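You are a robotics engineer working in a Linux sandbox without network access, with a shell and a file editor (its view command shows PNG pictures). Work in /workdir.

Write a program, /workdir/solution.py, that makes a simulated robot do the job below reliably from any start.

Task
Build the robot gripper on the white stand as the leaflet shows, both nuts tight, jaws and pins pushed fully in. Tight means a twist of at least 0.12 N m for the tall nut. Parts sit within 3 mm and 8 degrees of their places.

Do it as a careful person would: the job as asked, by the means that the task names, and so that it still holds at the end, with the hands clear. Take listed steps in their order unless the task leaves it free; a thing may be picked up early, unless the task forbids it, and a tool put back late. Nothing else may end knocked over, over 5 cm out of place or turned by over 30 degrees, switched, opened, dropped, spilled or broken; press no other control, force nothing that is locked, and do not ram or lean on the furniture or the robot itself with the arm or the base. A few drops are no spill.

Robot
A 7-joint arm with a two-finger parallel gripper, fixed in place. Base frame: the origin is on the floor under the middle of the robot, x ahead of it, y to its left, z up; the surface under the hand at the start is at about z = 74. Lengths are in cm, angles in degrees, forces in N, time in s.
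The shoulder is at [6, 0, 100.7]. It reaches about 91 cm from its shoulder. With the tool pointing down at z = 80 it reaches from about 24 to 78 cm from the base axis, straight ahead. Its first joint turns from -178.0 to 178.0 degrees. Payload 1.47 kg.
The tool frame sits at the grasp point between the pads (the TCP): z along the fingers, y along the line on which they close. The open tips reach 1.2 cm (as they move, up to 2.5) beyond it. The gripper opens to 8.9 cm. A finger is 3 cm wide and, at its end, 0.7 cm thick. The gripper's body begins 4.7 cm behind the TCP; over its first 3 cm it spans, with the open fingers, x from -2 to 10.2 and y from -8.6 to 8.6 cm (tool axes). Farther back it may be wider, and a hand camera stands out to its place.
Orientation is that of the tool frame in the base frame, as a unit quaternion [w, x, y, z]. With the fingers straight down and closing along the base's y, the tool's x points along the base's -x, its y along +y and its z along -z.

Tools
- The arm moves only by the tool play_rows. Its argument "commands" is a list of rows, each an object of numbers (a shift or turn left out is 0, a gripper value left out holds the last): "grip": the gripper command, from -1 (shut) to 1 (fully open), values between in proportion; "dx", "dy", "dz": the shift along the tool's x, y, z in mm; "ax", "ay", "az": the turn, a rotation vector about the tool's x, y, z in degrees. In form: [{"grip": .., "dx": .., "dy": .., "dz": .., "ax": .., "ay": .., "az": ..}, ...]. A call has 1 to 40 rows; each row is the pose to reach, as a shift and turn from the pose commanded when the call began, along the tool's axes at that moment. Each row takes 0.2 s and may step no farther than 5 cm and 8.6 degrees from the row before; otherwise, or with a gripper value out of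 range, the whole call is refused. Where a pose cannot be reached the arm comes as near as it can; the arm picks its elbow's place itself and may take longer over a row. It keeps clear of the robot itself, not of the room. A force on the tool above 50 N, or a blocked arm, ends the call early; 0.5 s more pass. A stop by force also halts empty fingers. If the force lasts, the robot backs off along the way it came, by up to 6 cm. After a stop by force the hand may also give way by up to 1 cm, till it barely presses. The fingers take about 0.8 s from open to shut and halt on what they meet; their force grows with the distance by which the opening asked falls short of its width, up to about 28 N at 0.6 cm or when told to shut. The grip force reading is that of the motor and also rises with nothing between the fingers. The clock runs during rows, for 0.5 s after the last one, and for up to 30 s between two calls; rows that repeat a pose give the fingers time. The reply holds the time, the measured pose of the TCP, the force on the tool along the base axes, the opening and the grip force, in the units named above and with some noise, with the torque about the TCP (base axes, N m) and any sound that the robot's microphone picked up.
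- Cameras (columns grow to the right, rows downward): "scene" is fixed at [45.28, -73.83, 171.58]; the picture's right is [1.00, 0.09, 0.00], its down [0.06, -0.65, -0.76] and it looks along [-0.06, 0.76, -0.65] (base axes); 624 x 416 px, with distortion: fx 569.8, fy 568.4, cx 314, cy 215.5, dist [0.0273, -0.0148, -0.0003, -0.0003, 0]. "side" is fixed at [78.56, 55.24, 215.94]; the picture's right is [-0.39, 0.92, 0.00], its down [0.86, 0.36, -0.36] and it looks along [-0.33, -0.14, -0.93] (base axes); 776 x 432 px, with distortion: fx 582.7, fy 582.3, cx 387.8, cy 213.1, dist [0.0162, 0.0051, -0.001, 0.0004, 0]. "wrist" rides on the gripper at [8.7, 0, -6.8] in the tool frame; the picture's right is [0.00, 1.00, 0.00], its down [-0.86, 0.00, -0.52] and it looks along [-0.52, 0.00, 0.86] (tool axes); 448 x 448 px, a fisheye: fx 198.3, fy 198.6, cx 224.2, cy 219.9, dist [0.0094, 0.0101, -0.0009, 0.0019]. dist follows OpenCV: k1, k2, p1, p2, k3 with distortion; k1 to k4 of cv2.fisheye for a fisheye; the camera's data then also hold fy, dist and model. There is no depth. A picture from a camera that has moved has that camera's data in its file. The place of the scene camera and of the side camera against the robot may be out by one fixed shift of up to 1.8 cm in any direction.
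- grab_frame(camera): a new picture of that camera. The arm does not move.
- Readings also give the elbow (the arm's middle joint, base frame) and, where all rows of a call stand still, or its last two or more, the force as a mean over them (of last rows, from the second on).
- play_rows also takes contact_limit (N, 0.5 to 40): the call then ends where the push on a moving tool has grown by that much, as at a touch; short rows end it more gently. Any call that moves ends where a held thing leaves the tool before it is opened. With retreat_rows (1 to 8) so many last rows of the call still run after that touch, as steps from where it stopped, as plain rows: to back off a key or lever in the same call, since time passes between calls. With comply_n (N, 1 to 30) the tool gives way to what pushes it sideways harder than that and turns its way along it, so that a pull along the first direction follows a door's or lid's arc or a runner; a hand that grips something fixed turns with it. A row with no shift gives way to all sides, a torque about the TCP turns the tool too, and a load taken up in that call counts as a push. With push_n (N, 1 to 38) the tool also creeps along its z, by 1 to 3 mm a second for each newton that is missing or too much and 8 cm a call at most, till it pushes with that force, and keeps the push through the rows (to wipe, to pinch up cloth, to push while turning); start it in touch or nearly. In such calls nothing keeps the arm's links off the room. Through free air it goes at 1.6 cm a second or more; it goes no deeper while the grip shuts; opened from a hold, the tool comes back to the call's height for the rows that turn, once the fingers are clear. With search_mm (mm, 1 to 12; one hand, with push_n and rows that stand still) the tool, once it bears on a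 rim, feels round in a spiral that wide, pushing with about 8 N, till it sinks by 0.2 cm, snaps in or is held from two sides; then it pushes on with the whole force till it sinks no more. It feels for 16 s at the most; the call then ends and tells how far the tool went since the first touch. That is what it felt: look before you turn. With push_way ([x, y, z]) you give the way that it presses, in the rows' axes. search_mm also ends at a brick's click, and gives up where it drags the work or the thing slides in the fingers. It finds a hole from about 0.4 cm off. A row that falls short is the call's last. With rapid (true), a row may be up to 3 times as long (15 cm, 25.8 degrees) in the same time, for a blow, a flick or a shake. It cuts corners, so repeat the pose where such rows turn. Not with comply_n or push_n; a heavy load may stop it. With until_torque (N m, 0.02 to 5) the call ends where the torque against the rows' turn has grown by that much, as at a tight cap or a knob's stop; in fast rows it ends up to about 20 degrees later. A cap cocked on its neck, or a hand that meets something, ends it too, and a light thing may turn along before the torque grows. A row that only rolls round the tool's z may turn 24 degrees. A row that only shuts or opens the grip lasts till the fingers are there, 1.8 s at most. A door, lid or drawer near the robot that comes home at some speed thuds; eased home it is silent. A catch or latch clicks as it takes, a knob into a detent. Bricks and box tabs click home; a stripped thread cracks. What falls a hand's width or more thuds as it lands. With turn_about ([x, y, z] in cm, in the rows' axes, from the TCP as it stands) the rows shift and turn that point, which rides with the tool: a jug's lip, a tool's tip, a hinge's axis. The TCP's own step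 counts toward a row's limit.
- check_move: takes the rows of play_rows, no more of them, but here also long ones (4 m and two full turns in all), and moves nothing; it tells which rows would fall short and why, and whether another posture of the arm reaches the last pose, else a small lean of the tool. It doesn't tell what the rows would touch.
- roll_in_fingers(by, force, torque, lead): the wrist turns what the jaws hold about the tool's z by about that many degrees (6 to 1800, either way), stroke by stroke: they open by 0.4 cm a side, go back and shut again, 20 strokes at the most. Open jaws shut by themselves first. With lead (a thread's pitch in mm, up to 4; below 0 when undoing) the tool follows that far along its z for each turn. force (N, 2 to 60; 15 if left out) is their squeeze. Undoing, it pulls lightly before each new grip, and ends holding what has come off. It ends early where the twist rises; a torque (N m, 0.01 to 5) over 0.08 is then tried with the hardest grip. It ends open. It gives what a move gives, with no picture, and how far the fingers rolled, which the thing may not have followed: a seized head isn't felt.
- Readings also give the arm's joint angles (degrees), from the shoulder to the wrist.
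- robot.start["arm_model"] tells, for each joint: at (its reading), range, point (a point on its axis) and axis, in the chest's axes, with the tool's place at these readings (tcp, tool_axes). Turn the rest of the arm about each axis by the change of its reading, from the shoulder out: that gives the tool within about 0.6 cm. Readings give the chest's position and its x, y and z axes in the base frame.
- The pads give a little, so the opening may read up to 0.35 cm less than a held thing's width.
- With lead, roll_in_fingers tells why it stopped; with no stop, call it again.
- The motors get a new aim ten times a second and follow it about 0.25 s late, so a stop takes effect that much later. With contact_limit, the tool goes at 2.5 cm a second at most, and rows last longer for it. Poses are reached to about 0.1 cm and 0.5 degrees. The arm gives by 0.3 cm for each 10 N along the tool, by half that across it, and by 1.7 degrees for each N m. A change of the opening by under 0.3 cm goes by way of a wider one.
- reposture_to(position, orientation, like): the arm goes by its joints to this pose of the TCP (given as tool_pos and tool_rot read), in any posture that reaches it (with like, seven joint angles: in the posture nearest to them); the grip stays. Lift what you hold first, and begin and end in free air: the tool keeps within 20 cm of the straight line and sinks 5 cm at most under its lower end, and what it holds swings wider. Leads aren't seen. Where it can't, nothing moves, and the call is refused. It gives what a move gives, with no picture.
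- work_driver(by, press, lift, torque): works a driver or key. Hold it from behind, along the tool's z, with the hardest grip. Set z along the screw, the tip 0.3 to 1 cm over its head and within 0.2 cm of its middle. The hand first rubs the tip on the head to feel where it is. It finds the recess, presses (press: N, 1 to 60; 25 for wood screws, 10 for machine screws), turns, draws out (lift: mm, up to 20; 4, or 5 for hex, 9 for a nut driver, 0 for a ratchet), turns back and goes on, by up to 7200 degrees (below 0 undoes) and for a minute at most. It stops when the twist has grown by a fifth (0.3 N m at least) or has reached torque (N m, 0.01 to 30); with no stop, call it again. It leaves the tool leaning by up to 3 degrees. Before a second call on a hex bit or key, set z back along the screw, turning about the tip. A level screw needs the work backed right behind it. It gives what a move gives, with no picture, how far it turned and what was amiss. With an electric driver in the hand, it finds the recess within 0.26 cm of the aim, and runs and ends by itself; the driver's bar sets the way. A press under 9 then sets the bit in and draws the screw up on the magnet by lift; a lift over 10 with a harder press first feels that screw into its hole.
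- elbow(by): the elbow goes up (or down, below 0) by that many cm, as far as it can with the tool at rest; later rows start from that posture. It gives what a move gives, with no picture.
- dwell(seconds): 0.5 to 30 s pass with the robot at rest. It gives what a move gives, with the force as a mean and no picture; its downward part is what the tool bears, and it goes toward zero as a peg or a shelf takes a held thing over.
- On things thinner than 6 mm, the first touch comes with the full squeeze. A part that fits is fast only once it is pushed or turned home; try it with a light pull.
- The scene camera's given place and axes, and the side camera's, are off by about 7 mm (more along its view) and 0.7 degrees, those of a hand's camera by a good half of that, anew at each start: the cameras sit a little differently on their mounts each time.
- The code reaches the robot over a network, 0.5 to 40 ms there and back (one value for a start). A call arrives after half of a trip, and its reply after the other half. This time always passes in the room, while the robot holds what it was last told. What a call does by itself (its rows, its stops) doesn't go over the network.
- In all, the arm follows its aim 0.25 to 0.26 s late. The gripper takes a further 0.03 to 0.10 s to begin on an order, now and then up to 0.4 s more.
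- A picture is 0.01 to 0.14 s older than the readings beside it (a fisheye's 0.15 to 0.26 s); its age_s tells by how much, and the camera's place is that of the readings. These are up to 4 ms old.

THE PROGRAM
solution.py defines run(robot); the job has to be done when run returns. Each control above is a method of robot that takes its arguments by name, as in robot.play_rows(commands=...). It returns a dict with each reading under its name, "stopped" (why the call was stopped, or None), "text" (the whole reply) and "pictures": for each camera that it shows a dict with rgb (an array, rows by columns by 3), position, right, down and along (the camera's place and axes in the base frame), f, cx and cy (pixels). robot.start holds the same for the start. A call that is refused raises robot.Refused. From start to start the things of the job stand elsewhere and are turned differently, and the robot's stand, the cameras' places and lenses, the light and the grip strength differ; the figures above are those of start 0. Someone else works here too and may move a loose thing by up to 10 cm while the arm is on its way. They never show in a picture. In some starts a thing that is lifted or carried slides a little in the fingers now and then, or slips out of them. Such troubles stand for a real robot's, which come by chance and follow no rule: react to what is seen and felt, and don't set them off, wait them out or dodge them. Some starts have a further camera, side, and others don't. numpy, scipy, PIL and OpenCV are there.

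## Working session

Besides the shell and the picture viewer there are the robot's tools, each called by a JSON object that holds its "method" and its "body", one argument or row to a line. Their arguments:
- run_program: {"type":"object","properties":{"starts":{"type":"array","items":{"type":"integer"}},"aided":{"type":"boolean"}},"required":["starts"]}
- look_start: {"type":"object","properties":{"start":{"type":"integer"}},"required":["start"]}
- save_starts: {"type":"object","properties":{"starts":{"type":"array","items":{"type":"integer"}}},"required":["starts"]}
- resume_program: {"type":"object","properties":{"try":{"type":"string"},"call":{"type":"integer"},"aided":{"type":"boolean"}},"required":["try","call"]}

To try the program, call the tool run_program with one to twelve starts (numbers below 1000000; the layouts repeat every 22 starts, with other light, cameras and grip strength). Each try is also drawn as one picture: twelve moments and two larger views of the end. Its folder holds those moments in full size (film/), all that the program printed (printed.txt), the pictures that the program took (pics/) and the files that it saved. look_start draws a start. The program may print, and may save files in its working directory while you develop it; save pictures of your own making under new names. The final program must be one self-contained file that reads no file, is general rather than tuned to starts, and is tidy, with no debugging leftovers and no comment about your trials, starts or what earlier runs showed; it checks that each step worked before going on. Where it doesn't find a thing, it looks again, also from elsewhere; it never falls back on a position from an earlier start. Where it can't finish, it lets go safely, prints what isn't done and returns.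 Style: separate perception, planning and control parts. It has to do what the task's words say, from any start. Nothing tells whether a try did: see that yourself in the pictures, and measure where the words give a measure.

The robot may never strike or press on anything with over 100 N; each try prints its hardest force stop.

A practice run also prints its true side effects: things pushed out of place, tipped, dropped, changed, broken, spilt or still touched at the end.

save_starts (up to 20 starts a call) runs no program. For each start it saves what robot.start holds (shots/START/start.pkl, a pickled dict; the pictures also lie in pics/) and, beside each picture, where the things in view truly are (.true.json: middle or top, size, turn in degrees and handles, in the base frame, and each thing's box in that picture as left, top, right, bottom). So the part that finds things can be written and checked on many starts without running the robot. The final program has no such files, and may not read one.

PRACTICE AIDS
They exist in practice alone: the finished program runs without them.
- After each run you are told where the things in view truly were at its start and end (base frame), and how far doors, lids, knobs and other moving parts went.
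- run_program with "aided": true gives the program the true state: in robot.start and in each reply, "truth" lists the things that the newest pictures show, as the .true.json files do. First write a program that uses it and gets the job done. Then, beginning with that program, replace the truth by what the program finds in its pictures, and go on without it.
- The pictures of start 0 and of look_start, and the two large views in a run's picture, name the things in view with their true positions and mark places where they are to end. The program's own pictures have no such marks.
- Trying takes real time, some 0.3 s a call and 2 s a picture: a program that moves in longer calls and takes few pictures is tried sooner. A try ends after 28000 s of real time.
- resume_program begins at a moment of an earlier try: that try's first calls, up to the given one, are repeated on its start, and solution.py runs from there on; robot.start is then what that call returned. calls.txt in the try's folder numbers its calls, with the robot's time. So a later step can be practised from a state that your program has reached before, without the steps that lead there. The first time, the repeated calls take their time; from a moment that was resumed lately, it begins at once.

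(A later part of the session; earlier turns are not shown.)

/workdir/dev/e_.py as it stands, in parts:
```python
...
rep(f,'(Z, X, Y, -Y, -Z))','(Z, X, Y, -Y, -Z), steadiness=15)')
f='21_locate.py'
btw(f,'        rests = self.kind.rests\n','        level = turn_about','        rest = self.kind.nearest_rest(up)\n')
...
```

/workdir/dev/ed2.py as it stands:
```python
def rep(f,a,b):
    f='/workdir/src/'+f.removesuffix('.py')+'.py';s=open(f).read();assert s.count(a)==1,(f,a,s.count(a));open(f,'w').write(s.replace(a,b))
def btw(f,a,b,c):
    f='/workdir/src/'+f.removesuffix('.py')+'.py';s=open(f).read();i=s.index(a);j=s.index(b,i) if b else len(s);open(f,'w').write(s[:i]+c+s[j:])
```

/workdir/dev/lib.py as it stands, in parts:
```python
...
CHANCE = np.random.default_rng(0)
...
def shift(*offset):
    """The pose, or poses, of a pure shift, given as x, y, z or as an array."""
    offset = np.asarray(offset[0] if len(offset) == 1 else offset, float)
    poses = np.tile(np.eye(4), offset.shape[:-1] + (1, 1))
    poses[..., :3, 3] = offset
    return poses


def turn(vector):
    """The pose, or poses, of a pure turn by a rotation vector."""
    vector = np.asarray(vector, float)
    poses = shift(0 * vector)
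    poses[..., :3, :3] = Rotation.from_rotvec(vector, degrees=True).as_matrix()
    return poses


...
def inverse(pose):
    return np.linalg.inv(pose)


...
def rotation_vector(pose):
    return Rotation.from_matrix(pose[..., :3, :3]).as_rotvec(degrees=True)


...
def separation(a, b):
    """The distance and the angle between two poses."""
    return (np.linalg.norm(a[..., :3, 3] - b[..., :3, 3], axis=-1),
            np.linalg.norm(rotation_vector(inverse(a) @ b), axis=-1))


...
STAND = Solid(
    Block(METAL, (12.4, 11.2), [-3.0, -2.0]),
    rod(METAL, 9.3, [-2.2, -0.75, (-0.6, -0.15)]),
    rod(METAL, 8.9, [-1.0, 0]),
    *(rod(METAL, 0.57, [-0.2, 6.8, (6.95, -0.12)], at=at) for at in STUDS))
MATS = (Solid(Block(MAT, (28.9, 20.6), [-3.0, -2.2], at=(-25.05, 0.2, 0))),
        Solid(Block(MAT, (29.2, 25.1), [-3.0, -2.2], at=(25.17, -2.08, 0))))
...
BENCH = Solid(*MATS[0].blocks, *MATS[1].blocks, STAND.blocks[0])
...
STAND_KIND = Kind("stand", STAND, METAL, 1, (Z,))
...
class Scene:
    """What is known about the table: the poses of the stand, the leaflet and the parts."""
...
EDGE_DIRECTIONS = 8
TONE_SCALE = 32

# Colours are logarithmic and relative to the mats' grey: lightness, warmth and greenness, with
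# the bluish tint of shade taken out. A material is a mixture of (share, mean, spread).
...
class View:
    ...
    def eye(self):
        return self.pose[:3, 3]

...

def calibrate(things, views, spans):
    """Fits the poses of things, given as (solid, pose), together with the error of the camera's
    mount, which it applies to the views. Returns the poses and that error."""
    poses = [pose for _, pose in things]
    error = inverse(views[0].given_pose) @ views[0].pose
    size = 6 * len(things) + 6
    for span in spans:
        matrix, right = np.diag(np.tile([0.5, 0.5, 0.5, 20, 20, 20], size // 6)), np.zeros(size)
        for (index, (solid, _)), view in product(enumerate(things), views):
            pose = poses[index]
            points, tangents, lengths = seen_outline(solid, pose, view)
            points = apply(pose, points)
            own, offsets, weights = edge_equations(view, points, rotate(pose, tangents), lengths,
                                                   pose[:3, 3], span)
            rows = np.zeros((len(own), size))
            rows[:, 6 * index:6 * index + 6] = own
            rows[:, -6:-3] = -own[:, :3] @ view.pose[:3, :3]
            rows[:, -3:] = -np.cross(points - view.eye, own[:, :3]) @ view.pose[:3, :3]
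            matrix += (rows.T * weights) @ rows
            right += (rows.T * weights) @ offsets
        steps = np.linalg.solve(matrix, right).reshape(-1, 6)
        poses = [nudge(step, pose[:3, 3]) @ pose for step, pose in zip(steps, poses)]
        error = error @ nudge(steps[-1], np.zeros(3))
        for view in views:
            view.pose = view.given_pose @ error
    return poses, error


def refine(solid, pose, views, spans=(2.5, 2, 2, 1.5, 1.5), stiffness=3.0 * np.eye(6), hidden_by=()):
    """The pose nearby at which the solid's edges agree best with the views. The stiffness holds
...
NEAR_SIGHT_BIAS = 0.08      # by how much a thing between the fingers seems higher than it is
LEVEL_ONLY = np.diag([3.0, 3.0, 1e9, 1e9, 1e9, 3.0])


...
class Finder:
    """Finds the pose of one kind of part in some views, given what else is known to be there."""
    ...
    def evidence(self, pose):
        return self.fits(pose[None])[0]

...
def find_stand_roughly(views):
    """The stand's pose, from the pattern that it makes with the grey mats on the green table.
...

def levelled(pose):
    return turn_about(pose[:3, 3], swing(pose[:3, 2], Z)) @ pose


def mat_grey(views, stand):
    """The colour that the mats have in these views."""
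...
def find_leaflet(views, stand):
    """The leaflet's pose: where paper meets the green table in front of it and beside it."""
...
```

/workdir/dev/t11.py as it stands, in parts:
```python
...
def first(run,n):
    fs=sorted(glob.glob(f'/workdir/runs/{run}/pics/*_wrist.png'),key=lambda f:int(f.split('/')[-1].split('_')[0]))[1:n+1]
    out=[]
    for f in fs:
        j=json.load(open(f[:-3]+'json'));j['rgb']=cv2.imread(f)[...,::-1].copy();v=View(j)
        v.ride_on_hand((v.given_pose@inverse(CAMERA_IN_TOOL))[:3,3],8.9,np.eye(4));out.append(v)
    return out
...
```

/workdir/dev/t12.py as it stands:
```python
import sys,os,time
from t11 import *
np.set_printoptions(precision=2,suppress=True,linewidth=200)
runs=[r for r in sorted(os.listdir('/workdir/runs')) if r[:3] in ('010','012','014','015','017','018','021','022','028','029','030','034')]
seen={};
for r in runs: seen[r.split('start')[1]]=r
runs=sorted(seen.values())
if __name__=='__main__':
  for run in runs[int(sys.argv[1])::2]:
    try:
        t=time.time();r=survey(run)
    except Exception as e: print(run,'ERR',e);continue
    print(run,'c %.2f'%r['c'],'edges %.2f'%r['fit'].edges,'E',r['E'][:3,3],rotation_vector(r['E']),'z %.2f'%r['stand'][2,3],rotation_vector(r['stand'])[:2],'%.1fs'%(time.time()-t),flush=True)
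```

```bash
cd /workdir && sed -n 1,22p src/11_shapes.py && cat src/43_builder.py
```

```text
# The stand's frame has its origin on top of the round platform, x to the right and y to the back
# (the yellow mark is in front). A part's frame is that of its place there, at its foot.
TABLE_Z = 74.0
TABLE_IN_STAND = -3.0
STUDS = ((0, -3.0, 0), (0, 3.0, 0))
BOSS = (3.6, -2.73, 0)

TABLE_TOP = Block(TABLE, (120, 70), [-4, -3], at=(0, 14.5, 0))
TABLE_RIM = apply(TABLE_TOP.pose, TABLE_TOP.ring(TABLE_IN_STAND, 1.0)[0])
STAND = Solid(
    Block(METAL, (12.4, 11.2), [-3.0, -2.0]),
    rod(METAL, 9.3, [-2.2, -0.75, (-0.6, -0.15)]),
    rod(METAL, 8.9, [-1.0, 0]),
    *(rod(METAL, 0.57, [-0.2, 6.8, (6.95, -0.12)], at=at) for at in STUDS))
MATS = (Solid(Block(MAT, (28.9, 20.6), [-3.0, -2.2], at=(-25.05, 0.2, 0))),
        Solid(Block(MAT, (29.2, 25.1), [-3.0, -2.2], at=(25.17, -2.08, 0))))
MAT_RIMS = np.vstack([mat.rings[0][1][-1] for mat in MATS]) - 0.15 * Z
BENCH = Solid(*MATS[0].blocks, *MATS[1].blocks, STAND.blocks[0])
FIXTURES = (
    Solid(*(Block(MAT, (0.6, 6.6), [-2.2, -1.3], at=(x, 4.0, 0)) for x in (-25.7, -23.3))),
    Solid(Block(MAT, (2.0, 2.0), [-2.2, -0.9], at=(-28.0, -5.5, 0))),
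    Solid(*(Block(MAT, (2.0, 0.6), [-2.2, -1.1], at=(x, -11.3, 0)) for x in (15.0, 21.0)),
ATTEMPTS = 14
FULLY_IN, CLEARLY_OUT = 0.23, 0.38
SNUG_TWIST, TIGHT_TWIST, MOST_TWIST = 0.10, 0.13, 0.18
NUT_RADIUS = 0.8


class Builder:
    """Carries out the leaflet's steps, and checks each one by touch and by sight."""

    def __init__(self, arm, kinematics, scene):
        self.arm, self.kinematics, self.scene = arm, kinematics, scene
        self.planner = Planner(kinematics, scene)
        self.hand = Hand(arm, kinematics, scene)
        self.eyes = Eyes(self.hand)
        self.tight = {}           # for each fitted nut, whether it has stood the twist

    def attempt(self, title, action, *arguments):
        """Repeats an action till it reports success, and tidies up after each mishap."""
        for _ in range(ATTEMPTS):
            try:
                self.free_hand()
                if action(*arguments):
                    return True
            except (Mishap, ValueError, self.arm.robot.Refused) as mishap:
                print(f"{title}: {mishap}")
                note("MISHAP", str(mishap))
        return False

    def free_hand(self):
        """Puts down whatever is still in the hand."""
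        hand = self.hand
        if hand.held:
            hand.check_hold()
        if hand.held:
            hold = self.planner.put_back(hand.held, self.arm.pose, hand.in_hand, hand.width)
            hand.set_down(hold or hand.origin)

    def take(self, part, hold):
        self.hand.hover(hold)
        self.eyes.confirm(part)
        self.hand.grasp(part, hold)

    def shift_aside(self, part, transfer):
        """Brings a part to a spot on the table, if that is still free."""
        spot = apply(transfer.leave.part, part.kind.solid.middle)
        if self.eyes.review(self.eyes.look_at(spot, count=2, distance=22), spot):
            raise Mishap("something on the table has been moved")
        self.take(part, transfer.take)
        self.hand.set_down(transfer.leave)

    def roll_aside(self, part, transfer):
        self.hand.hover(transfer.take)
        self.eyes.confirm(part)
        self.hand.roll_clear(part, transfer)

    def clear_stand(self, part):
        """Takes a part away from the stand's side while that is still easy."""
        if part.pose is not None and self.planner.will_be_walled_in(part):
            self.eyes.locate(part)
            if transfer := self.planner.set_aside(part):
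                note("plan", part.kind.name, "walled", transfer.cost, transfer.take.width)
                self.shift_aside(part, transfer)
        return True

    def work_on(self, step):
        """Makes one move toward a step. Returns whether the step is done."""
        scene, part = self.scene, self.planner.part_for(step)
        if step.is_near(part, scene):
            self.eyes.inspect(step, part)
            if not step.screwed and self.accept(step, part):
                return True
        if part.pose is None or not step.has_begun(part, scene):
            self.eyes.locate(part)
        move = self.planner.next_move(step, part)
        if move and move.part is not part:
            self.eyes.locate(move.part)
            move = self.planner.next_move(step, part)
        if not move:
            raise Mishap(f"the hand has no room at the {part.kind.name}")
        note("plan", move.part.kind.name, move.final, move.transfer.cost, move.transfer.take.width, angle_between(move.transfer.take.tool[:3, 2], -Z), angle_between(move.transfer.leave.tool[:3, 2], -Z))
        if not move.final:
            (self.roll_aside if move.rolled else self.shift_aside)(move.part, move.transfer)
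            return False
        self.fit(step, part, move.transfer)
        self.eyes.inspect(step, part)
        if not self.accept(step, part):
            raise Mishap("the part does not sit in its place")
        return True

    def fit(self, step, part, transfer):
        """Takes a part, puts it in its place and lets go."""
        hand, hold = self.hand, transfer.leave
        begun = step.has_begun(part, self.scene)
        self.take(part, transfer.take)
        if not begun:
            hand.carry_to(shift(step.stand_off(self.scene)) @ hand.aim(hold))
            self.eyes.follow_held()
        self.scene.reserved[step.title] = part.kind.solid, step.seat_in(self.scene)
        for spiral in (3, 5):
            if self.insert(step, hand.aim(hold), spiral, 0.15 if begun else 0.35):
                break
            self.eyes.follow_held()
        else:
            raise Mishap("the part does not go in")
        if step.screwed:
            self.screw_down(step, hold)
            self.tight[step.title] = self.tighten(step, hold)
        else:
            hand.release(hold.opening)

    def insert(self, step, goal, spiral, tolerance):
        """Guides the held part in, feeling for the way in a spiral where it catches, and pushes it
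        home. If that fails, draws it back and returns False."""
        arm, way = self.arm, step.way_in(self.scene)

        def remaining():
            return (goal - arm.measured)[:3, 3] @ way

        def on_track():
            beside = np.linalg.norm(np.cross((goal - arm.measured)[:3, 3], way))
            return beside < 0.9 and remaining() > -0.7 - step.drop

        stages = (step.travel + 0.6, 0.5), (step.travel - 0.4, 0.15), (-0.2 if step.push else 0, 0.4)
        for short, pace in stages:
            if short < remaining() and arm.move(shift(-short * way) @ goal, step=pace, contact_limit=5):
                break
        note("in", arm.reading["stopped"] is not None, remaining(), arm.reading["ft_force"])
        before = np.inf
        while tolerance < remaining() < before - 0.25 and on_track():
            before = remaining()
            arm.press(way, 8 if before > 0.6 else max(step.push, 8))
            note("press", remaining(), arm.reading["ft_force"], arm.reading.get("heard"))
            if remaining() > max(tolerance, before - 0.3):
                arm.press(way, max(step.push, 8), search_mm=spiral)
                note("search", remaining(), arm.reading["ft_force"], arm.reading.get("heard"), (arm.reading["stopped"] or "")[17:50])
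        if not on_track() or remaining() > min(0.65 * step.travel, 1.0):
            self.hand.go(shift((remaining() - step.travel - 0.6) * way) @ arm.pose, step=0.5)
            self.hand.go(shift((step.travel + 0.6) * way + step.stand_off(self.scene)) @ arm.pose, step=0.5)
            return False
        if step.push:
            arm.press(way, step.push)
            note("push", remaining(), arm.reading["ft_force"], arm.reading.get("heard"))
        return True

    def screw_down(self, step, hold):
        """Turns the nut down by its head till it is snug, with the fingertips clear of the guide."""
        arm, hand = self.arm, self.hand
        nut, seat = hand.held, step.seat_in(self.scene)
        height = np.clip((arm.measured @ hand.in_hand - seat)[2, 3], 0, step.drop)
        nut.pose, hand.held = shift(height * Z) @ seat, None
        arm.set_gap(hold.opening)
        head = seat[:3, 3] + (1.8 + tip_reach(hold.width)) * Z
        hand.go(shift(head + height * Z - arm.pose[:3, 3]) @ arm.pose)
        for _ in range(5):
            resists = arm.roll(by=1800, force=28, torque=SNUG_TWIST, lead=1.0)
            note("roll", arm.reading["fingers rolled"], arm.reading["stopped"], arm.measured[:3, 3] - head)
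            hand.go(raised(arm.pose, head[2]))
            if resists:
                return
        hand.release(hold.opening)
        raise Mishap("the nut does not come down")

    def tighten(self, step, hold):
        """Tightens a snug nut between the fingers or, if they slip too soon, with their edge.
        Returns whether it has stood the twist that is asked for."""
        foot = step.seat_in(self.scene)[:3, 3]
        head = foot + (1.6 + tip_reach(hold.width)) * Z
        for _ in range(6):
            self.stroke(head, hold.opening, MOST_TWIST)
        stood = sum(self.stroke(head, hold.opening, TIGHT_TWIST) for _ in range(4))
        self.hand.release(hold.opening)
        return stood >= 2 or any(self.thumb(foot + 2.15 * Z, side) for side in (1, -1) * 3)

    def stroke(self, head, opening, twist):
        """Turns a nut on slowly with the hardest grip. Returns whether a twist was reached."""
        arm = self.arm
        stroke = turn(45 * Z)
        begin = shift(head - arm.pose[:3, 3]) @ arm.pose
        self.hand.go(begin @ inverse(stroke) if arm.joints[6] > 0 else begin)
        arm.set_gap(0)
        reached = arm.follow(line(arm.pose, arm.pose @ stroke, 1.0, 3.0), until_torque=twist)
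        note("stroke", twist, reached, (arm.reading["stopped"] or "")[:18], np.array(arm.reading["torque"]) @ arm.pose[:3, 2], arm.reading["ft_force"], arm.reading["grip_force"], arm.gap)
        arm.set_gap(opening)
        return reached

    def thumb(self, head, side):
        """Rolls a nut on from one side with the edge of the shut fingers, as a thumb would. Returns
        whether the drag on its rim has come up to the twist that is asked for."""
        arm = self.arm
        way = side * unit(np.cross(Z, head - self.kinematics.shoulder))
        onward = np.cross(Z, way)
        touch = pushing_pose(self.kinematics, head - NUT_RADIUS * way - 0.5 * onward, way)
        self.hand.fly_to(shift(-0.6 * way) @ touch, gap=0)
        arm.move(shift(0.3 * way) @ touch, step=0.15, contact_limit=3)
        twist = 0
        for rows, stride in [(12, 0)] + [(5, 0.2)] * 10:
            gone = (arm.measured - touch)[:3, 3]
            if twist >= TIGHT_TWIST or gone @ onward > 0.8 or gone @ way > 0.5:
                break
            arm.press(way, 36, rows, stride * onward)
            twist = -onward @ arm.reading["ft_force"] * NUT_RADIUS / 100
            note("thumb", side, 100 * twist, -way @ arm.reading["ft_force"], arm.reading["ft_force"][2], np.array([way, onward, Z]) @ (arm.measured - touch)[:3, 3], arm.reading["stopped"], arm.reading.get("heard"))
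        self.hand.go(shift(-3.5 * way) @ arm.pose, step=0.4)
        return twist >= TIGHT_TWIST

    def accept(self, step, part):
        """Counts a step as done if its part has been seen in its place."""
        if part.pose is None or not step.is_seated(part, self.scene):
            return False
        part.pose = step.squared(part.pose, self.scene)
        self.scene.fitted[step.title] = part
        return True

    def stands_out(self, step, allowed=CLEARLY_OUT):
        """Whether a fitted jaw or pin is not fully in."""
        part = self.scene.fitted.get(step.title)
        return bool(step.tail and part and step.misfit(part, self.scene)[0] > allowed)

    def push_home(self, step):
        """Pushes a fitted jaw or pin with the shut fingers. Returns whether it is felt, or else
        seen, to be at its stop."""
        arm, scene, part = self.arm, self.scene, self.scene.fitted[step.title]
        way = step.way_in(scene)
        touch = pushing_pose(self.kinematics, apply(step.seat_in(scene), step.tail), way)
        short = step.misfit(part, scene)[0]
        self.hand.fly_to(shift(-(max(short, 0) + 1.0) * way) @ touch, gap=0)
        arm.move(shift(0.5 * way) @ touch, step=0.15, contact_limit=4)
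        arm.press(way, 12)
        depth = (arm.measured - touch)[:3, 3] @ way
        note("home", step.title, depth, arm.reading["ft_force"])
        self.hand.go(shift(-1.0 * way) @ arm.pose, step=0.5)
        if 0.03 < depth < 0.5:
            step.slide(scene, short)
        else:
            self.eyes.follow_fitted(self.eyes.look_at(part.middle, slant=step.slant))
        return not self.stands_out(step, FULLY_IN)

    def undone(self):
        return [step for step in STEPS if step.title not in self.scene.fitted or self.stands_out(step)]

    def build(self):
        """Goes through the steps in their order, and stops at one that cannot be done."""
        note("STEP", -1, "surveyed")
        for part in self.scene.loose():
            self.attempt("clearing the stand", self.clear_stand, part)
        for _ in range(2 * len(STEPS)):
            step = self.undone()[0]
            note("STEP", STEPS.index(step), step.title)
            if not self.attempt(step.title, self.push_home if self.stands_out(step) else self.work_on, step):
                return
            if not self.undone():
                note("STEP", 17, "home")
                for step in reversed(STEPS):
                    if step.tail:
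                        self.attempt(step.title, self.push_home, step)
                self.attempt("last look", self.eyes.audit)
            if not self.undone():
                return

    def stand_clear(self):
        self.hand.fly_to(waiting_pose(self.scene.stand), OPEN_GAP)
        return True


def run(robot):
    stand, _ = find_stand_roughly([View(picture) for picture in robot.start["pictures"].values()])
    scene = Scene(stand, stand @ shift(0, 18, TABLE_IN_STAND))
    builder = Builder(Arm(robot), Kinematics(robot.start), scene)
    note("BUILDER", builder=builder)
    try:
        if builder.attempt("survey", builder.eyes.survey):
            builder.build()
    finally:
        builder.attempt("standing clear", builder.stand_clear)
        undone = [step.title for step in builder.undone()]
        undone += [f"tightening the {title}" for title, tight in builder.tight.items() if not tight]
        print("Not done: " + ", ".join(undone) if undone else "The gripper is built.")
```

```bash
cd /workdir && cat src/41_hand.py && sed -n 195,252p src/30_kinematics.py && cat build.sh dev/ed2.py
```

```text
class Hand:
    """Moves the hand among the things on the table, and takes and leaves parts."""

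    def __init__(self, arm, kinematics, scene):
        self.arm, self.kinematics, self.scene = arm, kinematics, scene
        self.held = None          # the part between the fingers
        self.in_hand = None       # its pose in the tool frame
        self.width = None         # the opening at which it is held
        self.origin = None        # the hold with which it was taken

    def go(self, target, **options):
        if self.arm.move(target, **options):
            raise Mishap(self.arm.reading["stopped"])

    def fly_to(self, target, gap=None, detour=True):
        """Goes up, over and down to a pose; a new opening is set before the way down."""
        arm, obstacles = self.arm, Obstacles(self.scene)
        points = self._points(arm.gap, arm.gap if gap is None else gap)
        height = flight_height(self.kinematics, obstacles, arm.pose, target, points)
        if height is None:
            if not detour:
                raise Mishap("there is no free way for the arm")
            self.fly_to(waiting_pose(self.scene.stand), detour=False)
            self.fly_to(target, gap, detour=False)
            return
        for height in height + np.array([0, 2, 5, 9]):
            joints, strain = self.kinematics.postures(raised(target, height))
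            if np.isinf(strain):
                break
            over, posture = raised(target, height), joints
            if arm.pose[2, 3] < height - 0.1:
                self.go(raised(arm.pose, height))
            if joint_path_is_free(self.kinematics, obstacles, arm.joints, posture, points):
                break
        self._swing(over, posture)
        if gap is not None and abs(gap - arm.gap) > 0.1:
            arm.set_gap(gap)
        if over[2, 3] > target[2, 3] + 0.01:
            self.go(target)

    def carry_to(self, target):
        """Brings the held part to a pose slowly and low, so that it cannot fall far."""
        arm = self.arm
        lifted = shift(CARRY_MARGIN * Z) @ arm.pose
        path = carrying_path(self.kinematics, self.scene, lifted, target, self._points(arm.gap))
        rows = list(line(arm.pose, lifted, 0.7, ROW_TURN))
        for pose in () if path is None else path:
            rows.extend(line(rows[-1], pose, 2.0, ROW_TURN))
        if arm.follow(rows):
            raise Mishap(arm.reading["stopped"])
        if path is not None and arm.is_at(path[-1]):
            self.go(target, step=1.5)
        else:
            note("nocarry", path is None, arm.joints)
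            self.fly_to(target)

    def _points(self, *gaps):
        """Points of the hand at some openings, and of what it holds, in the tool frame."""
        points = [hand_points(gap, 3.0) for gap in set(map(round, gaps))]
        if self.held:
            points.append(apply(self.in_hand, self.held.kind.solid.points[:100]))
        return np.vstack(points)

    def _swing(self, target, posture):
        arm, kinematics = self.arm, self.kinematics
        stops = joint_stops(kinematics, arm.joints, posture, 6 if self.held else np.inf)
        for pose, joints in zip([*kinematics.tool_poses(np.array(stops))[:-1], target], stops):
            if not arm.swing_to(pose, joints):
                note("straight", self.arm.joints, joints)
                rows = [arm.pose]
                for between in (*kinematics.tool_poses(np.linspace(arm.joints, joints, 6)[1:-1]), pose):
                    rows.extend(line(rows[-1], between, 3.0, ROW_TURN))
                if arm.follow(rows):
                    raise Mishap(arm.reading["stopped"])
        if np.linalg.norm(arm.reading["ft_force"]) > 10:
            self.go(shift(5 * Z) @ arm.pose)
        if not arm.is_at(target):
            raise Mishap("the arm does not reach its aim")

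    def hover(self, hold):
        self.fly_to(hold.tool @ shift(-BACK_OFF * Z), hold.opening)

    def grasp(self, part, hold):
        """Comes along the fingers to a part and shuts them on it. At a thin part they go a little
        deeper, so that they brush along what it lies on."""
        arm = self.arm
        part.misses += (hold.tool,)
        thin = part.kind.solid.high[2] < 0.3
        arm.move(hold.tool @ shift(0.2 * thin * Z), step=0.5, contact_limit=5)
        if separation(arm.pose, hold.tool)[0] > 0.25:
            note("met", separation(arm.pose, hold.tool)[0], arm.reading["ft_force"])
            self.go(hold.tool @ shift(-BACK_OFF * Z))
            raise Mishap("the fingers met something on their way to the part")
        arm.set_gap(0)
        note("shut", arm.gap, hold.width, (inverse(hold.tool) @ arm.measured)[:3, 3], arm.reading["ft_force"])
        if not -0.45 < arm.gap - hold.width < 0.15:
            self.release(hold.opening)
            raise Mishap("the fingers did not close on the part")
        self.held, self.width, self.origin = part, arm.gap, hold
        self.in_hand = inverse(hold.tool) @ hold.part
        self.in_hand[[0, 2], 3] = (inverse(arm.measured) @ hold.part)[[0, 2], 3]
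        part.misses, part.doubts, arm.felt_slip = (), 0, False
        part.lose()

    def roll_clear(self, part, transfer):
        """Sets the shut fingertips on a round part and rolls it along under a light push."""
        arm, begin, end = self.arm, transfer.take.tool, transfer.leave.tool
        if arm.move(begin @ shift(0.5 * Z), step=0.15, contact_limit=2):
            arm.press(begin[:3, 2], 4)
            note("onpart", (inverse(begin) @ arm.measured)[:3, 3], arm.reading["ft_force"])
            arm.move(end @ inverse(begin) @ arm.pose, step=0.12, push_n=4)
            note("rolled", (inverse(end) @ arm.measured)[:3, 3], arm.reading["ft_force"], arm.reading["stopped"])
        part.lose()
        self.go(arm.pose @ shift(-BACK_OFF * Z), step=0.3)

    def check_hold(self):
        """Feels whether the part is still between the fingers; if not, it counts as missing."""
        arm = self.arm
        arm.rest(1.0)
        if arm.felt_slip or arm.gap < 0.15:
            self.held.pose = arm.measured @ self.in_hand
            self.held.lose()
            self.held = None
            if arm.gap > 0.15:
                arm.set_gap(arm.gap + 0.6)

    def release(self, opening):
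        """Lets go and draws back along the fingers."""
        if self.held:
            self.held.pose, self.held = self.arm.measured @ self.in_hand, None
        if abs(opening - self.arm.gap) > 0.1:
            self.arm.set_gap(opening)
        self.go(self.arm.pose @ shift(-BACK_OFF * Z), step=1.2)

    def aim(self, hold):
        """The pose of the tool that brings the held part to where a hold has it."""
        return hold.part @ inverse(self.in_hand)

    def set_down(self, hold):
        """Carries the held part to a place on the table and leaves it there at the first touch."""
        part = self.held
        self.carry_to(shift(CARRY_MARGIN * Z) @ self.aim(hold))
        self.arm.move(shift(-0.3 * Z) @ self.aim(hold), step=0.25, contact_limit=2.5)
        self.release(hold.opening)
        part.pose = settled(part.kind, part.pose, self.scene)
        places = begin[:3, 3] + np.outer(shares, way) + np.outer(bow * np.sin(np.pi * shares), np.cross(Z, way))
        yaws = kinematics.bearing(places) - kinematics.bearing(swung[:, :3, 3])
        poses = shift(places) @ turn(np.outer(yaws, Z)) @ shift(-swung[:, :3, 3]) @ swung
        swept = apply(poses, points)
        lacking = (np.maximum(canopy(swept) + CARRY_MARGIN, floor) - swept[..., 2]).max(1)
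        lacking[[0, -1]] = np.maximum(lacking[[0, -1]], 0)
        poses[:, 2, 3] = (places[:, 2] + lacking - slope).max(1)
        postures, strain = kinematics.postures(poses)
        falls = apply(poses, points)[..., 2].min(1) - TABLE_Z
        inland = apply(inverse(scene.stand), places)[:, 1] - TABLE_RIM[:, 1].min()
        hazards = 3 + falls + 2 * strain + 300 * np.exp(-inland / (1 + 0.5 * falls))
        cost = hazards[1:] @ (0.3 + separation(poses[:-1], poses[1:])[0])
        if cost < least and np.abs(np.diff(postures, axis=0)).max() < 25:
            best, least = poses, cost
    return best


DOWN = turn(180 * Y)


def waiting_pose(stand):
    """A pose high over the stand, clear of everything."""
    return stand @ shift(0, -4, 25) @ turn(-90 * Z) @ DOWN


def survey_poses(kinematics, stand):
    """Poses in two rows high over the table, from which the hand's camera sees all of it."""
    columns = np.linspace(-38, 38, 5)
    poses = [stand @ shift(x, y, 20) @ turn(yaw * Z) @ DOWN
             for xs, y, yaw in ((columns, -5, 90), (columns[::-1], 6, -90)) for x in xs]
    for pose in poses:
        out = (pose[:3, 3] - kinematics.shoulder) * (1, 1, 0)
        pose = shift(unit(out) * np.clip(np.linalg.norm(out), 30, 66) - out) @ pose
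        choices = pose @ turn(np.array([0, 25, -25])[:, None] * Z)
        yield choices[(kinematics.postures(choices)[1] + (0, 0.2, 0.2)).argmin()]


def viewpoints(kinematics, obstacles, target, slant=30, count=3, distance=16.5):
    """Poses of the tool from which its camera looks at a point from several sides, as nearly
    as may be at this distance and at this angle from the vertical. The sides differ each time."""
    outward = unit(np.cross(target - kinematics.shoulder, Z))
    yaw, lean, farther = lattice(np.arange(0, 360, 15), (0, 12, 24, 34), (0, 1.5, 3, 6, 10, 14)
                                 ).reshape(-1, 3, 1).transpose(1, 0, 2)
    sight = apply(CAMERA_IN_TOOL, (distance + farther) * Z)
    poses = (shift(target) @ turn(lean * outward) @ turn(yaw * Z) @ DOWN @ turn((30 - slant) * Y)
             @ shift(-sight))
    joints, strain = kinematics.postures(poses)
    costs = strain + 0.02 * lean[:, 0] + 0.12 * farther[:, 0] + CHANCE.uniform(0, 0.05, len(poses))
    within = np.isfinite(costs)
    costs[within] += np.where(obstacles.in_free_air(shift(0, 0, -0.4) @ poses[within],
                                                    hand_points(OPEN_GAP, 4.0)), 0, np.inf)
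    eyes = apply(poses, CAMERA_IN_TOOL[None, :3, 3])[:, 0] - target
    wanted = 1.7 * max(slant, 15) * np.sin(np.pi / max(count, 2))
    chosen = []
    while len(chosen) < count and np.isfinite(costs.min()):
        chosen.append(costs.argmin())
        costs += 6 * np.maximum(1 - angle_between(eyes, eyes[chosen[-1]]) / wanted, 0)
    return poses[sorted(chosen, key=lambda index: joints[index, 6])]
#!/bin/bash
# concatenates src/*.py into dev/lib.py; "final" writes solution.py without note(...) lines; "dev [args]" writes the logging stub
cd /workdir; python3 - "$1" "$2" <<'P'
import glob,sys,re
s='\n\n\n'.join(open(f).read().strip('\n') for f in sorted(glob.glob('src/*.py')))+'\n'
open('dev/lib.py','w').write(s)
f=''.join(l for l in s.splitlines(True) if not re.search(r'\bnote\(',l))
open('dev/final.py','w').write(f)
if sys.argv[1]=='final': open('solution.py','w').write(f)
if sys.argv[1]=='dev': open('solution.py','w').write(f"import sys\nsys.path.insert(0,'/workdir/dev')\nimport rec\ndef run(robot):\n    rec.main(robot,{sys.argv[2]})\n")
P
def rep(f,a,b):
    f='/workdir/src/'+f.removesuffix('.py')+'.py';s=open(f).read();assert s.count(a)==1,(f,a,s.count(a));open(f,'w').write(s.replace(a,b))
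def btw(f,a,b,c):
    f='/workdir/src/'+f.removesuffix('.py')+'.py';s=open(f).read();i=s.index(a);j=s.index(b,i) if b else len(s);open(f,'w').write(s[:i]+c+s[j:])
```

```bash
cd /workdir && cp -r src dev/src_v4 && cd dev && cp lib.py lib_v4.py && python - <<'EOF'
from ed2 import *
rep('20_views','''def calibrate(things, views, spans):
    """Fits the poses of things, given as (solid, pose), together with the error of the camera's
    mount, which it applies to the views. Returns the poses and that error."""
    poses = [pose for _, pose in things]
    error = inverse(views[0].given_pose) @ views[0].pose
    size = 6 * len(things) + 6
    for span in spans:
        matrix, right = np.diag(np.tile([0.5, 0.5, 0.5, 20, 20, 20], size // 6)), np.zeros(size)
        for (index, (solid, _)), view in product(enumerate(things), views):
            pose = poses[index]
''','''def remount(views, error):
    """Places the hand's camera in these views anew, with this error of its mount."""
    for view in views:
        view.pose = view.given_pose @ error


def calibrate(solids, poses, error, views, spans, level=False):
    """Fits the poses of solids, freely or only on their level, together with the error of the
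    camera's mount, which it applies to the views. Returns the poses and that error."""
    free = np.array([0.5, 0.5, 0.5, 20, 20, 20])
    stiffness = np.r_[np.tile(np.diag(LEVEL_ONLY) if level else free, len(solids)), free]
    size = len(stiffness)
    remount(views, error)
    for span in spans:
        matrix, right = np.diag(stiffness), np.zeros(size)
        for (index, solid), view in product(enumerate(solids), views):
            pose = poses[index]
''')
rep('20_views','''        for view in views:
            view.pose = view.given_pose @ error
    return poses, error''','''        remount(views, error)
    return poses, error''')
rep('21_locate','LEVEL_ONLY = np.diag([3.0, 3.0, 1e9, 1e9, 1e9, 3.0])\n','')
rep('20_views','TONE_SCALE = 32\n','TONE_SCALE = 32\nLEVEL_ONLY = np.diag([3.0, 3.0, 1e9, 1e9, 1e9, 3.0])\n')
rep('22_bench','''def levelled(pose):''','''def measure_stand(guess, wide, close):
    """The stand's pose and the error of the camera's mount, from views of the whole bench and close
    ones of the stand. Its height is held at first, lest one of its tiers be taken for another."""
    poses, error = calibrate([BENCH], [guess], np.eye(4), wide, (8, 8, 6, 5, 4, 3), level=True)
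    solids, views = (STAND, *MATS), wide + close
    poses, error = calibrate(solids, poses * 3, error, views, (5, 4, 3, 3), level=True)
    poses, error = calibrate(solids, poses, error, views, (3, 3, 2, 2, 1.5, 1.5))
    return poses[0], error


def levelled(pose):''')
EOF
cd .. && ./build.sh && cd dev && cat > t13.py <<'EOF'
# new calibration against the old, and under extra mount errors
import sys,time
from t12 import runs
from t11 import *
import lib_v4 as O
np.set_printoptions(precision=2,suppress=True,linewidth=200)
rng=np.random.default_rng(int(sys.argv[1]))
for run in runs[int(sys.argv[1])::2]:
    vs=first(run,18);wide,close=vs[:10],vs[10:]
    rough,c=find_stand_roughly(wide)
    bench=refine(BENCH,rough,wide,(8,6,5,4,3,3));g=mat_grey(wide,bench)
    for v in vs:v.grey=g
    (so,*m),Eo=O.calibrate([(STAND,refine(STAND,bench,close,(6,5,4,4))),*((mat,bench) for mat in MATS)],vs,(6,5,4,3,3,2,2,1.5,1.5))
    sc=Scene(levelled(so),find_leaflet(wide,levelled(so)));F=Finder(STAND_KIND,close,sc);eo=F.evidence(so).edges
    st,E=measure_stand(rough,wide,close);en=F.evidence(st).edges
    out=f"{run} old {eo:.2f} new {en:.2f} d {(st-so)[:3,3]} dE {(E-Eo)[:3,3]} z {st[2,3]:.2f} tilt {rotation_vector(st)[:2]} |"
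    given=[v.given_pose for v in vs]
    for k in range(2):
        X_=shift(rng.normal(size=3)*(0.5,0.5,1.1))@turn(rng.normal(size=3)*0.5)   # twice the usual error
        for v,gp in zip(vs,given): v.given_pose=gp@E@inverse(X_);v.pose=v.given_pose
        s2,E2=measure_stand(find_stand_roughly(wide)[0],wide,close);e2=F.evidence(s2).edges
        out+=f" {e2:.2f}/{separation(s2,st)[0]:.2f}"+(f" BAD{X_[:3,3]}" if separation(s2,st)[0]>0.08 else "")
    print(out,flush=True)
EOF
(OMP_NUM_THREADS=1 timeout 560 python t13.py 0 > /tmp/a0.txt & OMP_NUM_THREADS=1 timeout 560 python t13.py 1 > /tmp/a1.txt; wait); sort /tmp/a0.txt /tmp/a1.txt > /tmp/a.txt; wc -l /tmp/a.txt; grep "BAD\|start4 \|4011\|3017\|3020\|1026" /tmp/a.txt; awk '{print $5}' /tmp/a.txt | sort | head -5 | tr '\n' ' '; head -8 /tmp/a.txt
```

```text
101 /tmp/a.txt
010_start6 old 0.75 new 0.75 d [ 0.  0. -0.] dE [ 0. -0.  0.] z 77.01 tilt [-0.06  0.26] | 0.75/0.00 0.32/0.41 BAD[ 1.06 -0.56 -0.42]
010_start7 old 0.70 new 0.70 d [-0.  0. -0.] dE [ 0. -0.  0.] z 77.00 tilt [-0.13  0.03] | 0.70/0.00 0.23/1.29 BAD[0.67 0.39 0.29]
014_start4 old 0.31 new 0.50 d [ 0.31  0.   -0.59] dE [ 0.31 -0.42  0.64] z 76.90 tilt [0.22 0.25] | 0.50/0.00 0.29/0.68 BAD[0.79 0.66 0.7 ]
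017_start22 old 0.66 new 0.66 d [ 0.  0. -0.] dE [ 0. -0. -0.] z 77.02 tilt [-0.16  0.16] | 0.58/0.10 BAD[ 0.76 -0.76 -2.71] 0.66/0.00
018_start1026 old 0.65 new 0.66 d [-0.    0.01  0.03] dE [-0.01  0.03 -0.06] z 77.02 tilt [-0.15  0.16] | 0.66/0.00 0.66/0.00
018_start1032 old 0.67 new 0.68 d [ 0.  0. -0.] dE [-0. -0.  0.] z 77.00 tilt [-0.15  0.08] | 0.68/0.00 0.35/0.33 BAD[-0.63 -0.59 -1.95]
021_start1021 old 0.71 new 0.71 d [ 0. -0. -0.] dE [ 0. -0.  0.] z 77.02 tilt [-0.1  -0.07] | 0.71/0.00 0.19/0.93 BAD[-0.19  1.28 -0.36]
021_start59 old 0.73 new 0.73 d [ 0.  0. -0.] dE [-0. -0. -0.] z 77.01 tilt [-0.05  0.23] | 0.21/0.11 BAD[0.6  0.32 0.61] 0.73/0.00
028_start2008 old 0.74 new 0.74 d [ 0.  0. -0.] dE [-0. -0. -0.] z 76.99 tilt [-0.14  0.02] | 0.25/0.74 BAD[-0.69  1.    1.04] 0.74/0.00
030_start3017 old 0.67 new 0.72 d [-0.04  0.04 -0.  ] dE [-0.04 -0.01  0.02] z 77.00 tilt [-0.18  0.1 ] | 0.72/0.00 0.72/0.00
030_start3020 old 0.64 new 0.74 d [ 0.08  0.03 -0.07] dE [-0.01  0.01  0.09] z 76.99 tilt [-0.18  0.1 ] | 0.74/0.00 0.74/0.00
034_start4011 old 0.33 new 0.68 d [ 0.2   0.17 -0.66] dE [-0.06  0.31  0.71] z 76.97 tilt [-0.11  0.16] | 0.68/0.00 0.68/0.00
034_start4013 old 0.67 new 0.67 d [-0.  0. -0.] dE [-0. -0.  0.] z 76.98 tilt [-0.11  0.05] | 0.21/0.29 BAD[-0.53  0.05 -3.39] 0.67/0.00
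034_start4014 old 0.67 new 0.67 d [0. 0. 0.] dE [ 0. -0. -0.] z 77.00 tilt [-0.12  0.01] | 0.20/0.83 BAD[-0.58 -0.68 -0.25] 0.67/0.00
0.50 0.63 0.64 0.64 0.64 010_start0 old 0.71 new 0.71 d [-0.  0. -0.] dE [ 0. -0.  0.] z 77.03 tilt [-0.15  0.12] | 0.71/0.00 0.71/0.00
010_start1 old 0.77 new 0.77 d [ 0. -0. -0.] dE [ 0. -0.  0.] z 77.03 tilt [-0.14  0.09] | 0.77/0.00 0.77/0.00
010_start13 old 0.67 new 0.67 d [ 0.  0. -0.] dE [ 0. -0. -0.] z 77.01 tilt [-0.16 -0.02] | 0.67/0.00 0.67/0.00
010_start15 old 0.64 new 0.64 d [ 0.  0. -0.] dE [-0. -0.  0.] z 77.01 tilt [-0.01  0.08] | 0.64/0.00 0.64/0.00
010_start2 old 0.70 new 0.70 d [-0.  0. -0.] dE [ 0. -0.  0.] z 77.00 tilt [-0.11  0.02] | 0.70/0.00 0.70/0.00
010_start6 old 0.75 new 0.75 d [ 0.  0. -0.] dE [ 0. -0.  0.] z 77.01 tilt [-0.06  0.26] | 0.75/0.00 0.32/0.41 BAD[ 1.06 -0.56 -0.42]
010_start7 old 0.70 new 0.70 d [-0.  0. -0.] dE [ 0. -0.  0.] z 77.00 tilt [-0.13  0.03] | 0.70/0.00 0.23/1.29 BAD[0.67 0.39 0.29]
010_start8 old 0.70 new 0.70 d [ 0. -0.  0.] dE [ 0.  0. -0.] z 77.01 tilt [-0.05 -0.08] | 0.70/0.00 0.70/0.00
```

```bash
cd /workdir/dev && python - <<'EOF'
from ed2 import *
btw('22_bench','def measure_stand(','def levelled(','''def measure_stand(rough, wide, close):
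    """The fit of the stand and the error of the camera's mount, from views of the whole bench and
    close ones of the stand. The fit begins anew from other guesses till the edges agree well, since
    one tier of the stand is easily taken for another."""
    solids, views, trials = (STAND, *MATS), wide + close, []
    for scatter in np.sqrt(np.linspace(0, 1, 8)):
        guess = shift(scatter * CHANCE.normal(0, 0.3, 3)) @ rough
        error = shift(scatter * CHANCE.normal(0, (0.6, 0.6, 0.8)))
        poses, error = calibrate([BENCH], [guess], error, wide, (12, 10, 8, 6, 5, 4, 3), level=True)
        poses, error = calibrate(solids, poses * 3, error, views, (8, 6, 5, 4, 3, 3), level=True)
        poses, error = calibrate(solids, poses, error, views, (3, 3, 2, 2, 1.5, 1.5))
        trials.append((Finder(STAND_KIND, close, Scene(poses[0], None)).evidence(poses[0]), error))
        if trials[-1][0].edges > CLEAR_STAND:
            break
    fit, error = max(trials, key=lambda trial: trial[0].edges)
    remount(views, error)
    return fit, error


''')
s=open('/workdir/src/22_bench.py').read()
open('/workdir/src/22_bench.py','w').write("CLEAR_STAND = 0.6      # the share of the stand's edges that a true fit finds\n\n\n"+s)
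EOF
cd .. && ./build.sh && sed -n 84,112p src/12_kinds.py; cd dev && cat > t13.py <<'EOF'
# new calibration against the old, and under extra mount errors
import sys,time
from t12 import runs
from t11 import *
import lib_v4 as O
np.set_printoptions(precision=2,suppress=True,linewidth=200)
rng=np.random.default_rng(int(sys.argv[1]))
N=[0];cal=lib.calibrate
def counted(*a,**k):N[0]+=1;return cal(*a,**k)
lib.calibrate=counted
def n():
    k=N[0]//3;N[0]=0;return k
for run in (sys.argv[2:] or runs[int(sys.argv[1])::2]):
    vs=first(run,18);wide,close=vs[:10],vs[10:]
    rough,c=find_stand_roughly(wide)
    bench=refine(BENCH,rough,wide,(8,6,5,4,3,3));g=mat_grey(wide,bench)
    for v in vs:v.grey=g
    t=time.time();f,E=measure_stand(rough,wide,close);st=f.pose
    out=f"{run} new {f.edges:.2f} n{n()} {time.time()-t:.1f}s E {E[:3,3]} z {st[2,3]:.2f} tilt {rotation_vector(st)[:2]} |"
    given=[v.given_pose for v in vs]
    for k in range(2):
        X_=shift(rng.normal(size=3)*(0.5,0.5,1.1))@turn(rng.normal(size=3)*0.5)   # twice the usual error
        for v,gp in zip(vs,given): v.given_pose=gp@E@inverse(X_);v.pose=v.given_pose
        f2,E2=measure_stand(find_stand_roughly(wide)[0],wide,close);s2=f2.pose
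        out+=f" {f2.edges:.2f}/{separation(s2,st)[0]:.2f} n{n()}"+(f" BAD{X_[:3,3]}" if separation(s2,st)[0]>0.08 else "")
    print(out,flush=True)
EOF
(OMP_NUM_THREADS=1 timeout 570 python t13.py 0 > /tmp/a0.txt & OMP_NUM_THREADS=1 timeout 570 python t13.py 1 > /tmp/a1.txt; wait); sort /tmp/a0.txt /tmp/a1.txt > /tmp/a.txt; wc -l /tmp/a.txt; grep "BAD\|start4 \|4011\|3017\|3020\|1026\| n[2-9]" /tmp/a.txt; awk '{print $3}' /tmp/a.txt | sort | head -5 | tr '\n' ' '
```

```text
    """What is known about the table: the poses of the stand, the leaflet and the parts."""
    stand: np.ndarray
    leaflet: np.ndarray = None
    parts: list = field(default_factory=lambda: [
        Part(kind) for kind in KINDS.values() for _ in range(kind.count)])
    fitted: dict = field(default_factory=dict)     # the parts on the stand, by their steps' titles
    reserved: dict = field(default_factory=dict)   # solid and pose for each seat that may be filled

    def loose(self):
        return [part for part in self.parts
                if part.pose is not None and part not in self.fitted.values()]

    def things(self, *without):
        """Pairs of solid and pose, the flat and far ones first."""
        things = [(solid, self.stand) for solid in MATS]
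        if self.leaflet is not None:
            things.append((LEAFLET, self.leaflet))
        things += [(solid, self.stand) for solid in (*FIXTURES, STAND)]
        return things + [(part.kind.solid, part.pose) for part in self.parts
                         if part.pose is not None and part not in without]

    def cloud(self, *without):
        """Points all over the stand, the fixtures and the parts, and round the mats."""
        points = [apply(pose, solid.points) for solid, pose in self.things(*without)
                  if solid not in (*MATS, LEAFLET)]
        return np.vstack([*points, apply(self.stand, MAT_RIMS)]).astype(np.float32)

    def ground(self, points, shrink=0):
        """The height of the fixed surface under each point."""
101 /tmp/a.txt
014_start4 new 0.46 n8 11.3s E [ 0.64 -0.19 -0.13] z 76.90 tilt [0.22 0.24] | 0.46/0.00 n8 0.46/0.00 n8
018_start1026 new 0.66 n1 1.2s E [-0.07  0.49 -1.49] z 77.02 tilt [-0.15  0.16] | 0.66/0.00 n1 0.66/0.00 n1
030_start3017 new 0.72 n1 1.2s E [-0.45  0.28 -0.41] z 77.00 tilt [-0.18  0.1 ] | 0.72/0.00 n1 0.72/0.00 n1
030_start3020 new 0.74 n1 1.1s E [-0.05  0.38  0.6 ] z 76.99 tilt [-0.18  0.1 ] | 0.74/0.00 n1 0.74/0.00 n1
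034_start4011 new 0.72 n1 1.1s E [-0.09  0.41  1.16] z 76.97 tilt [-0.11  0.16] | 0.72/0.00 n1 0.72/0.00 n1
0.46 0.63 0.63 0.64 0.64 
```

```bash
cd /workdir && ls runs/014_start4/pics | grep wrist.png | head -22 | tr '\n' ' '; head -5 runs/014_start4/calls.txt; cat runs/014_start4/solution.py | head; ls -d runs/*_start4
```

```text
1001_wrist.png 1004_wrist.png 1009_wrist.png 1017_wrist.png 1028_wrist.png 1031_wrist.png 1035_wrist.png 1065_wrist.png 1070_wrist.png 1073_wrist.png 1076_wrist.png 1079_wrist.png 1082_wrist.png 1085_wrist.png 1088_wrist.png 1093_wrist.png 1097_wrist.png 1100_wrist.png 1103_wrist.png 1106_wrist.png 1109_wrist.png 1112_wrist.png 1 3.3 s reposture_to
2 5.4 s reposture_to
3 6.5 s dwell
4 6.5 s grab_frame
5 8.6 s reposture_to
import sys
sys.path.insert(0,'/workdir/dev')
import rec
from lib import *
from types import SimpleNamespace as NS
def hook(b):
    s=STEPS[7];p=b.planner.part_for(s);b.arm.pose=b.arm.measured
    b.hand.held=p;b.hand.in_hand=inverse(b.arm.measured)@s.seat_in(b.scene)
    b.screw_down(s,NS(opening=2.6,width=1.6));b.hand.release(2.6)
def run(robot):
runs/010_start4
runs/012_start4
runs/013_start4
runs/014_start4
runs/016_start4
```

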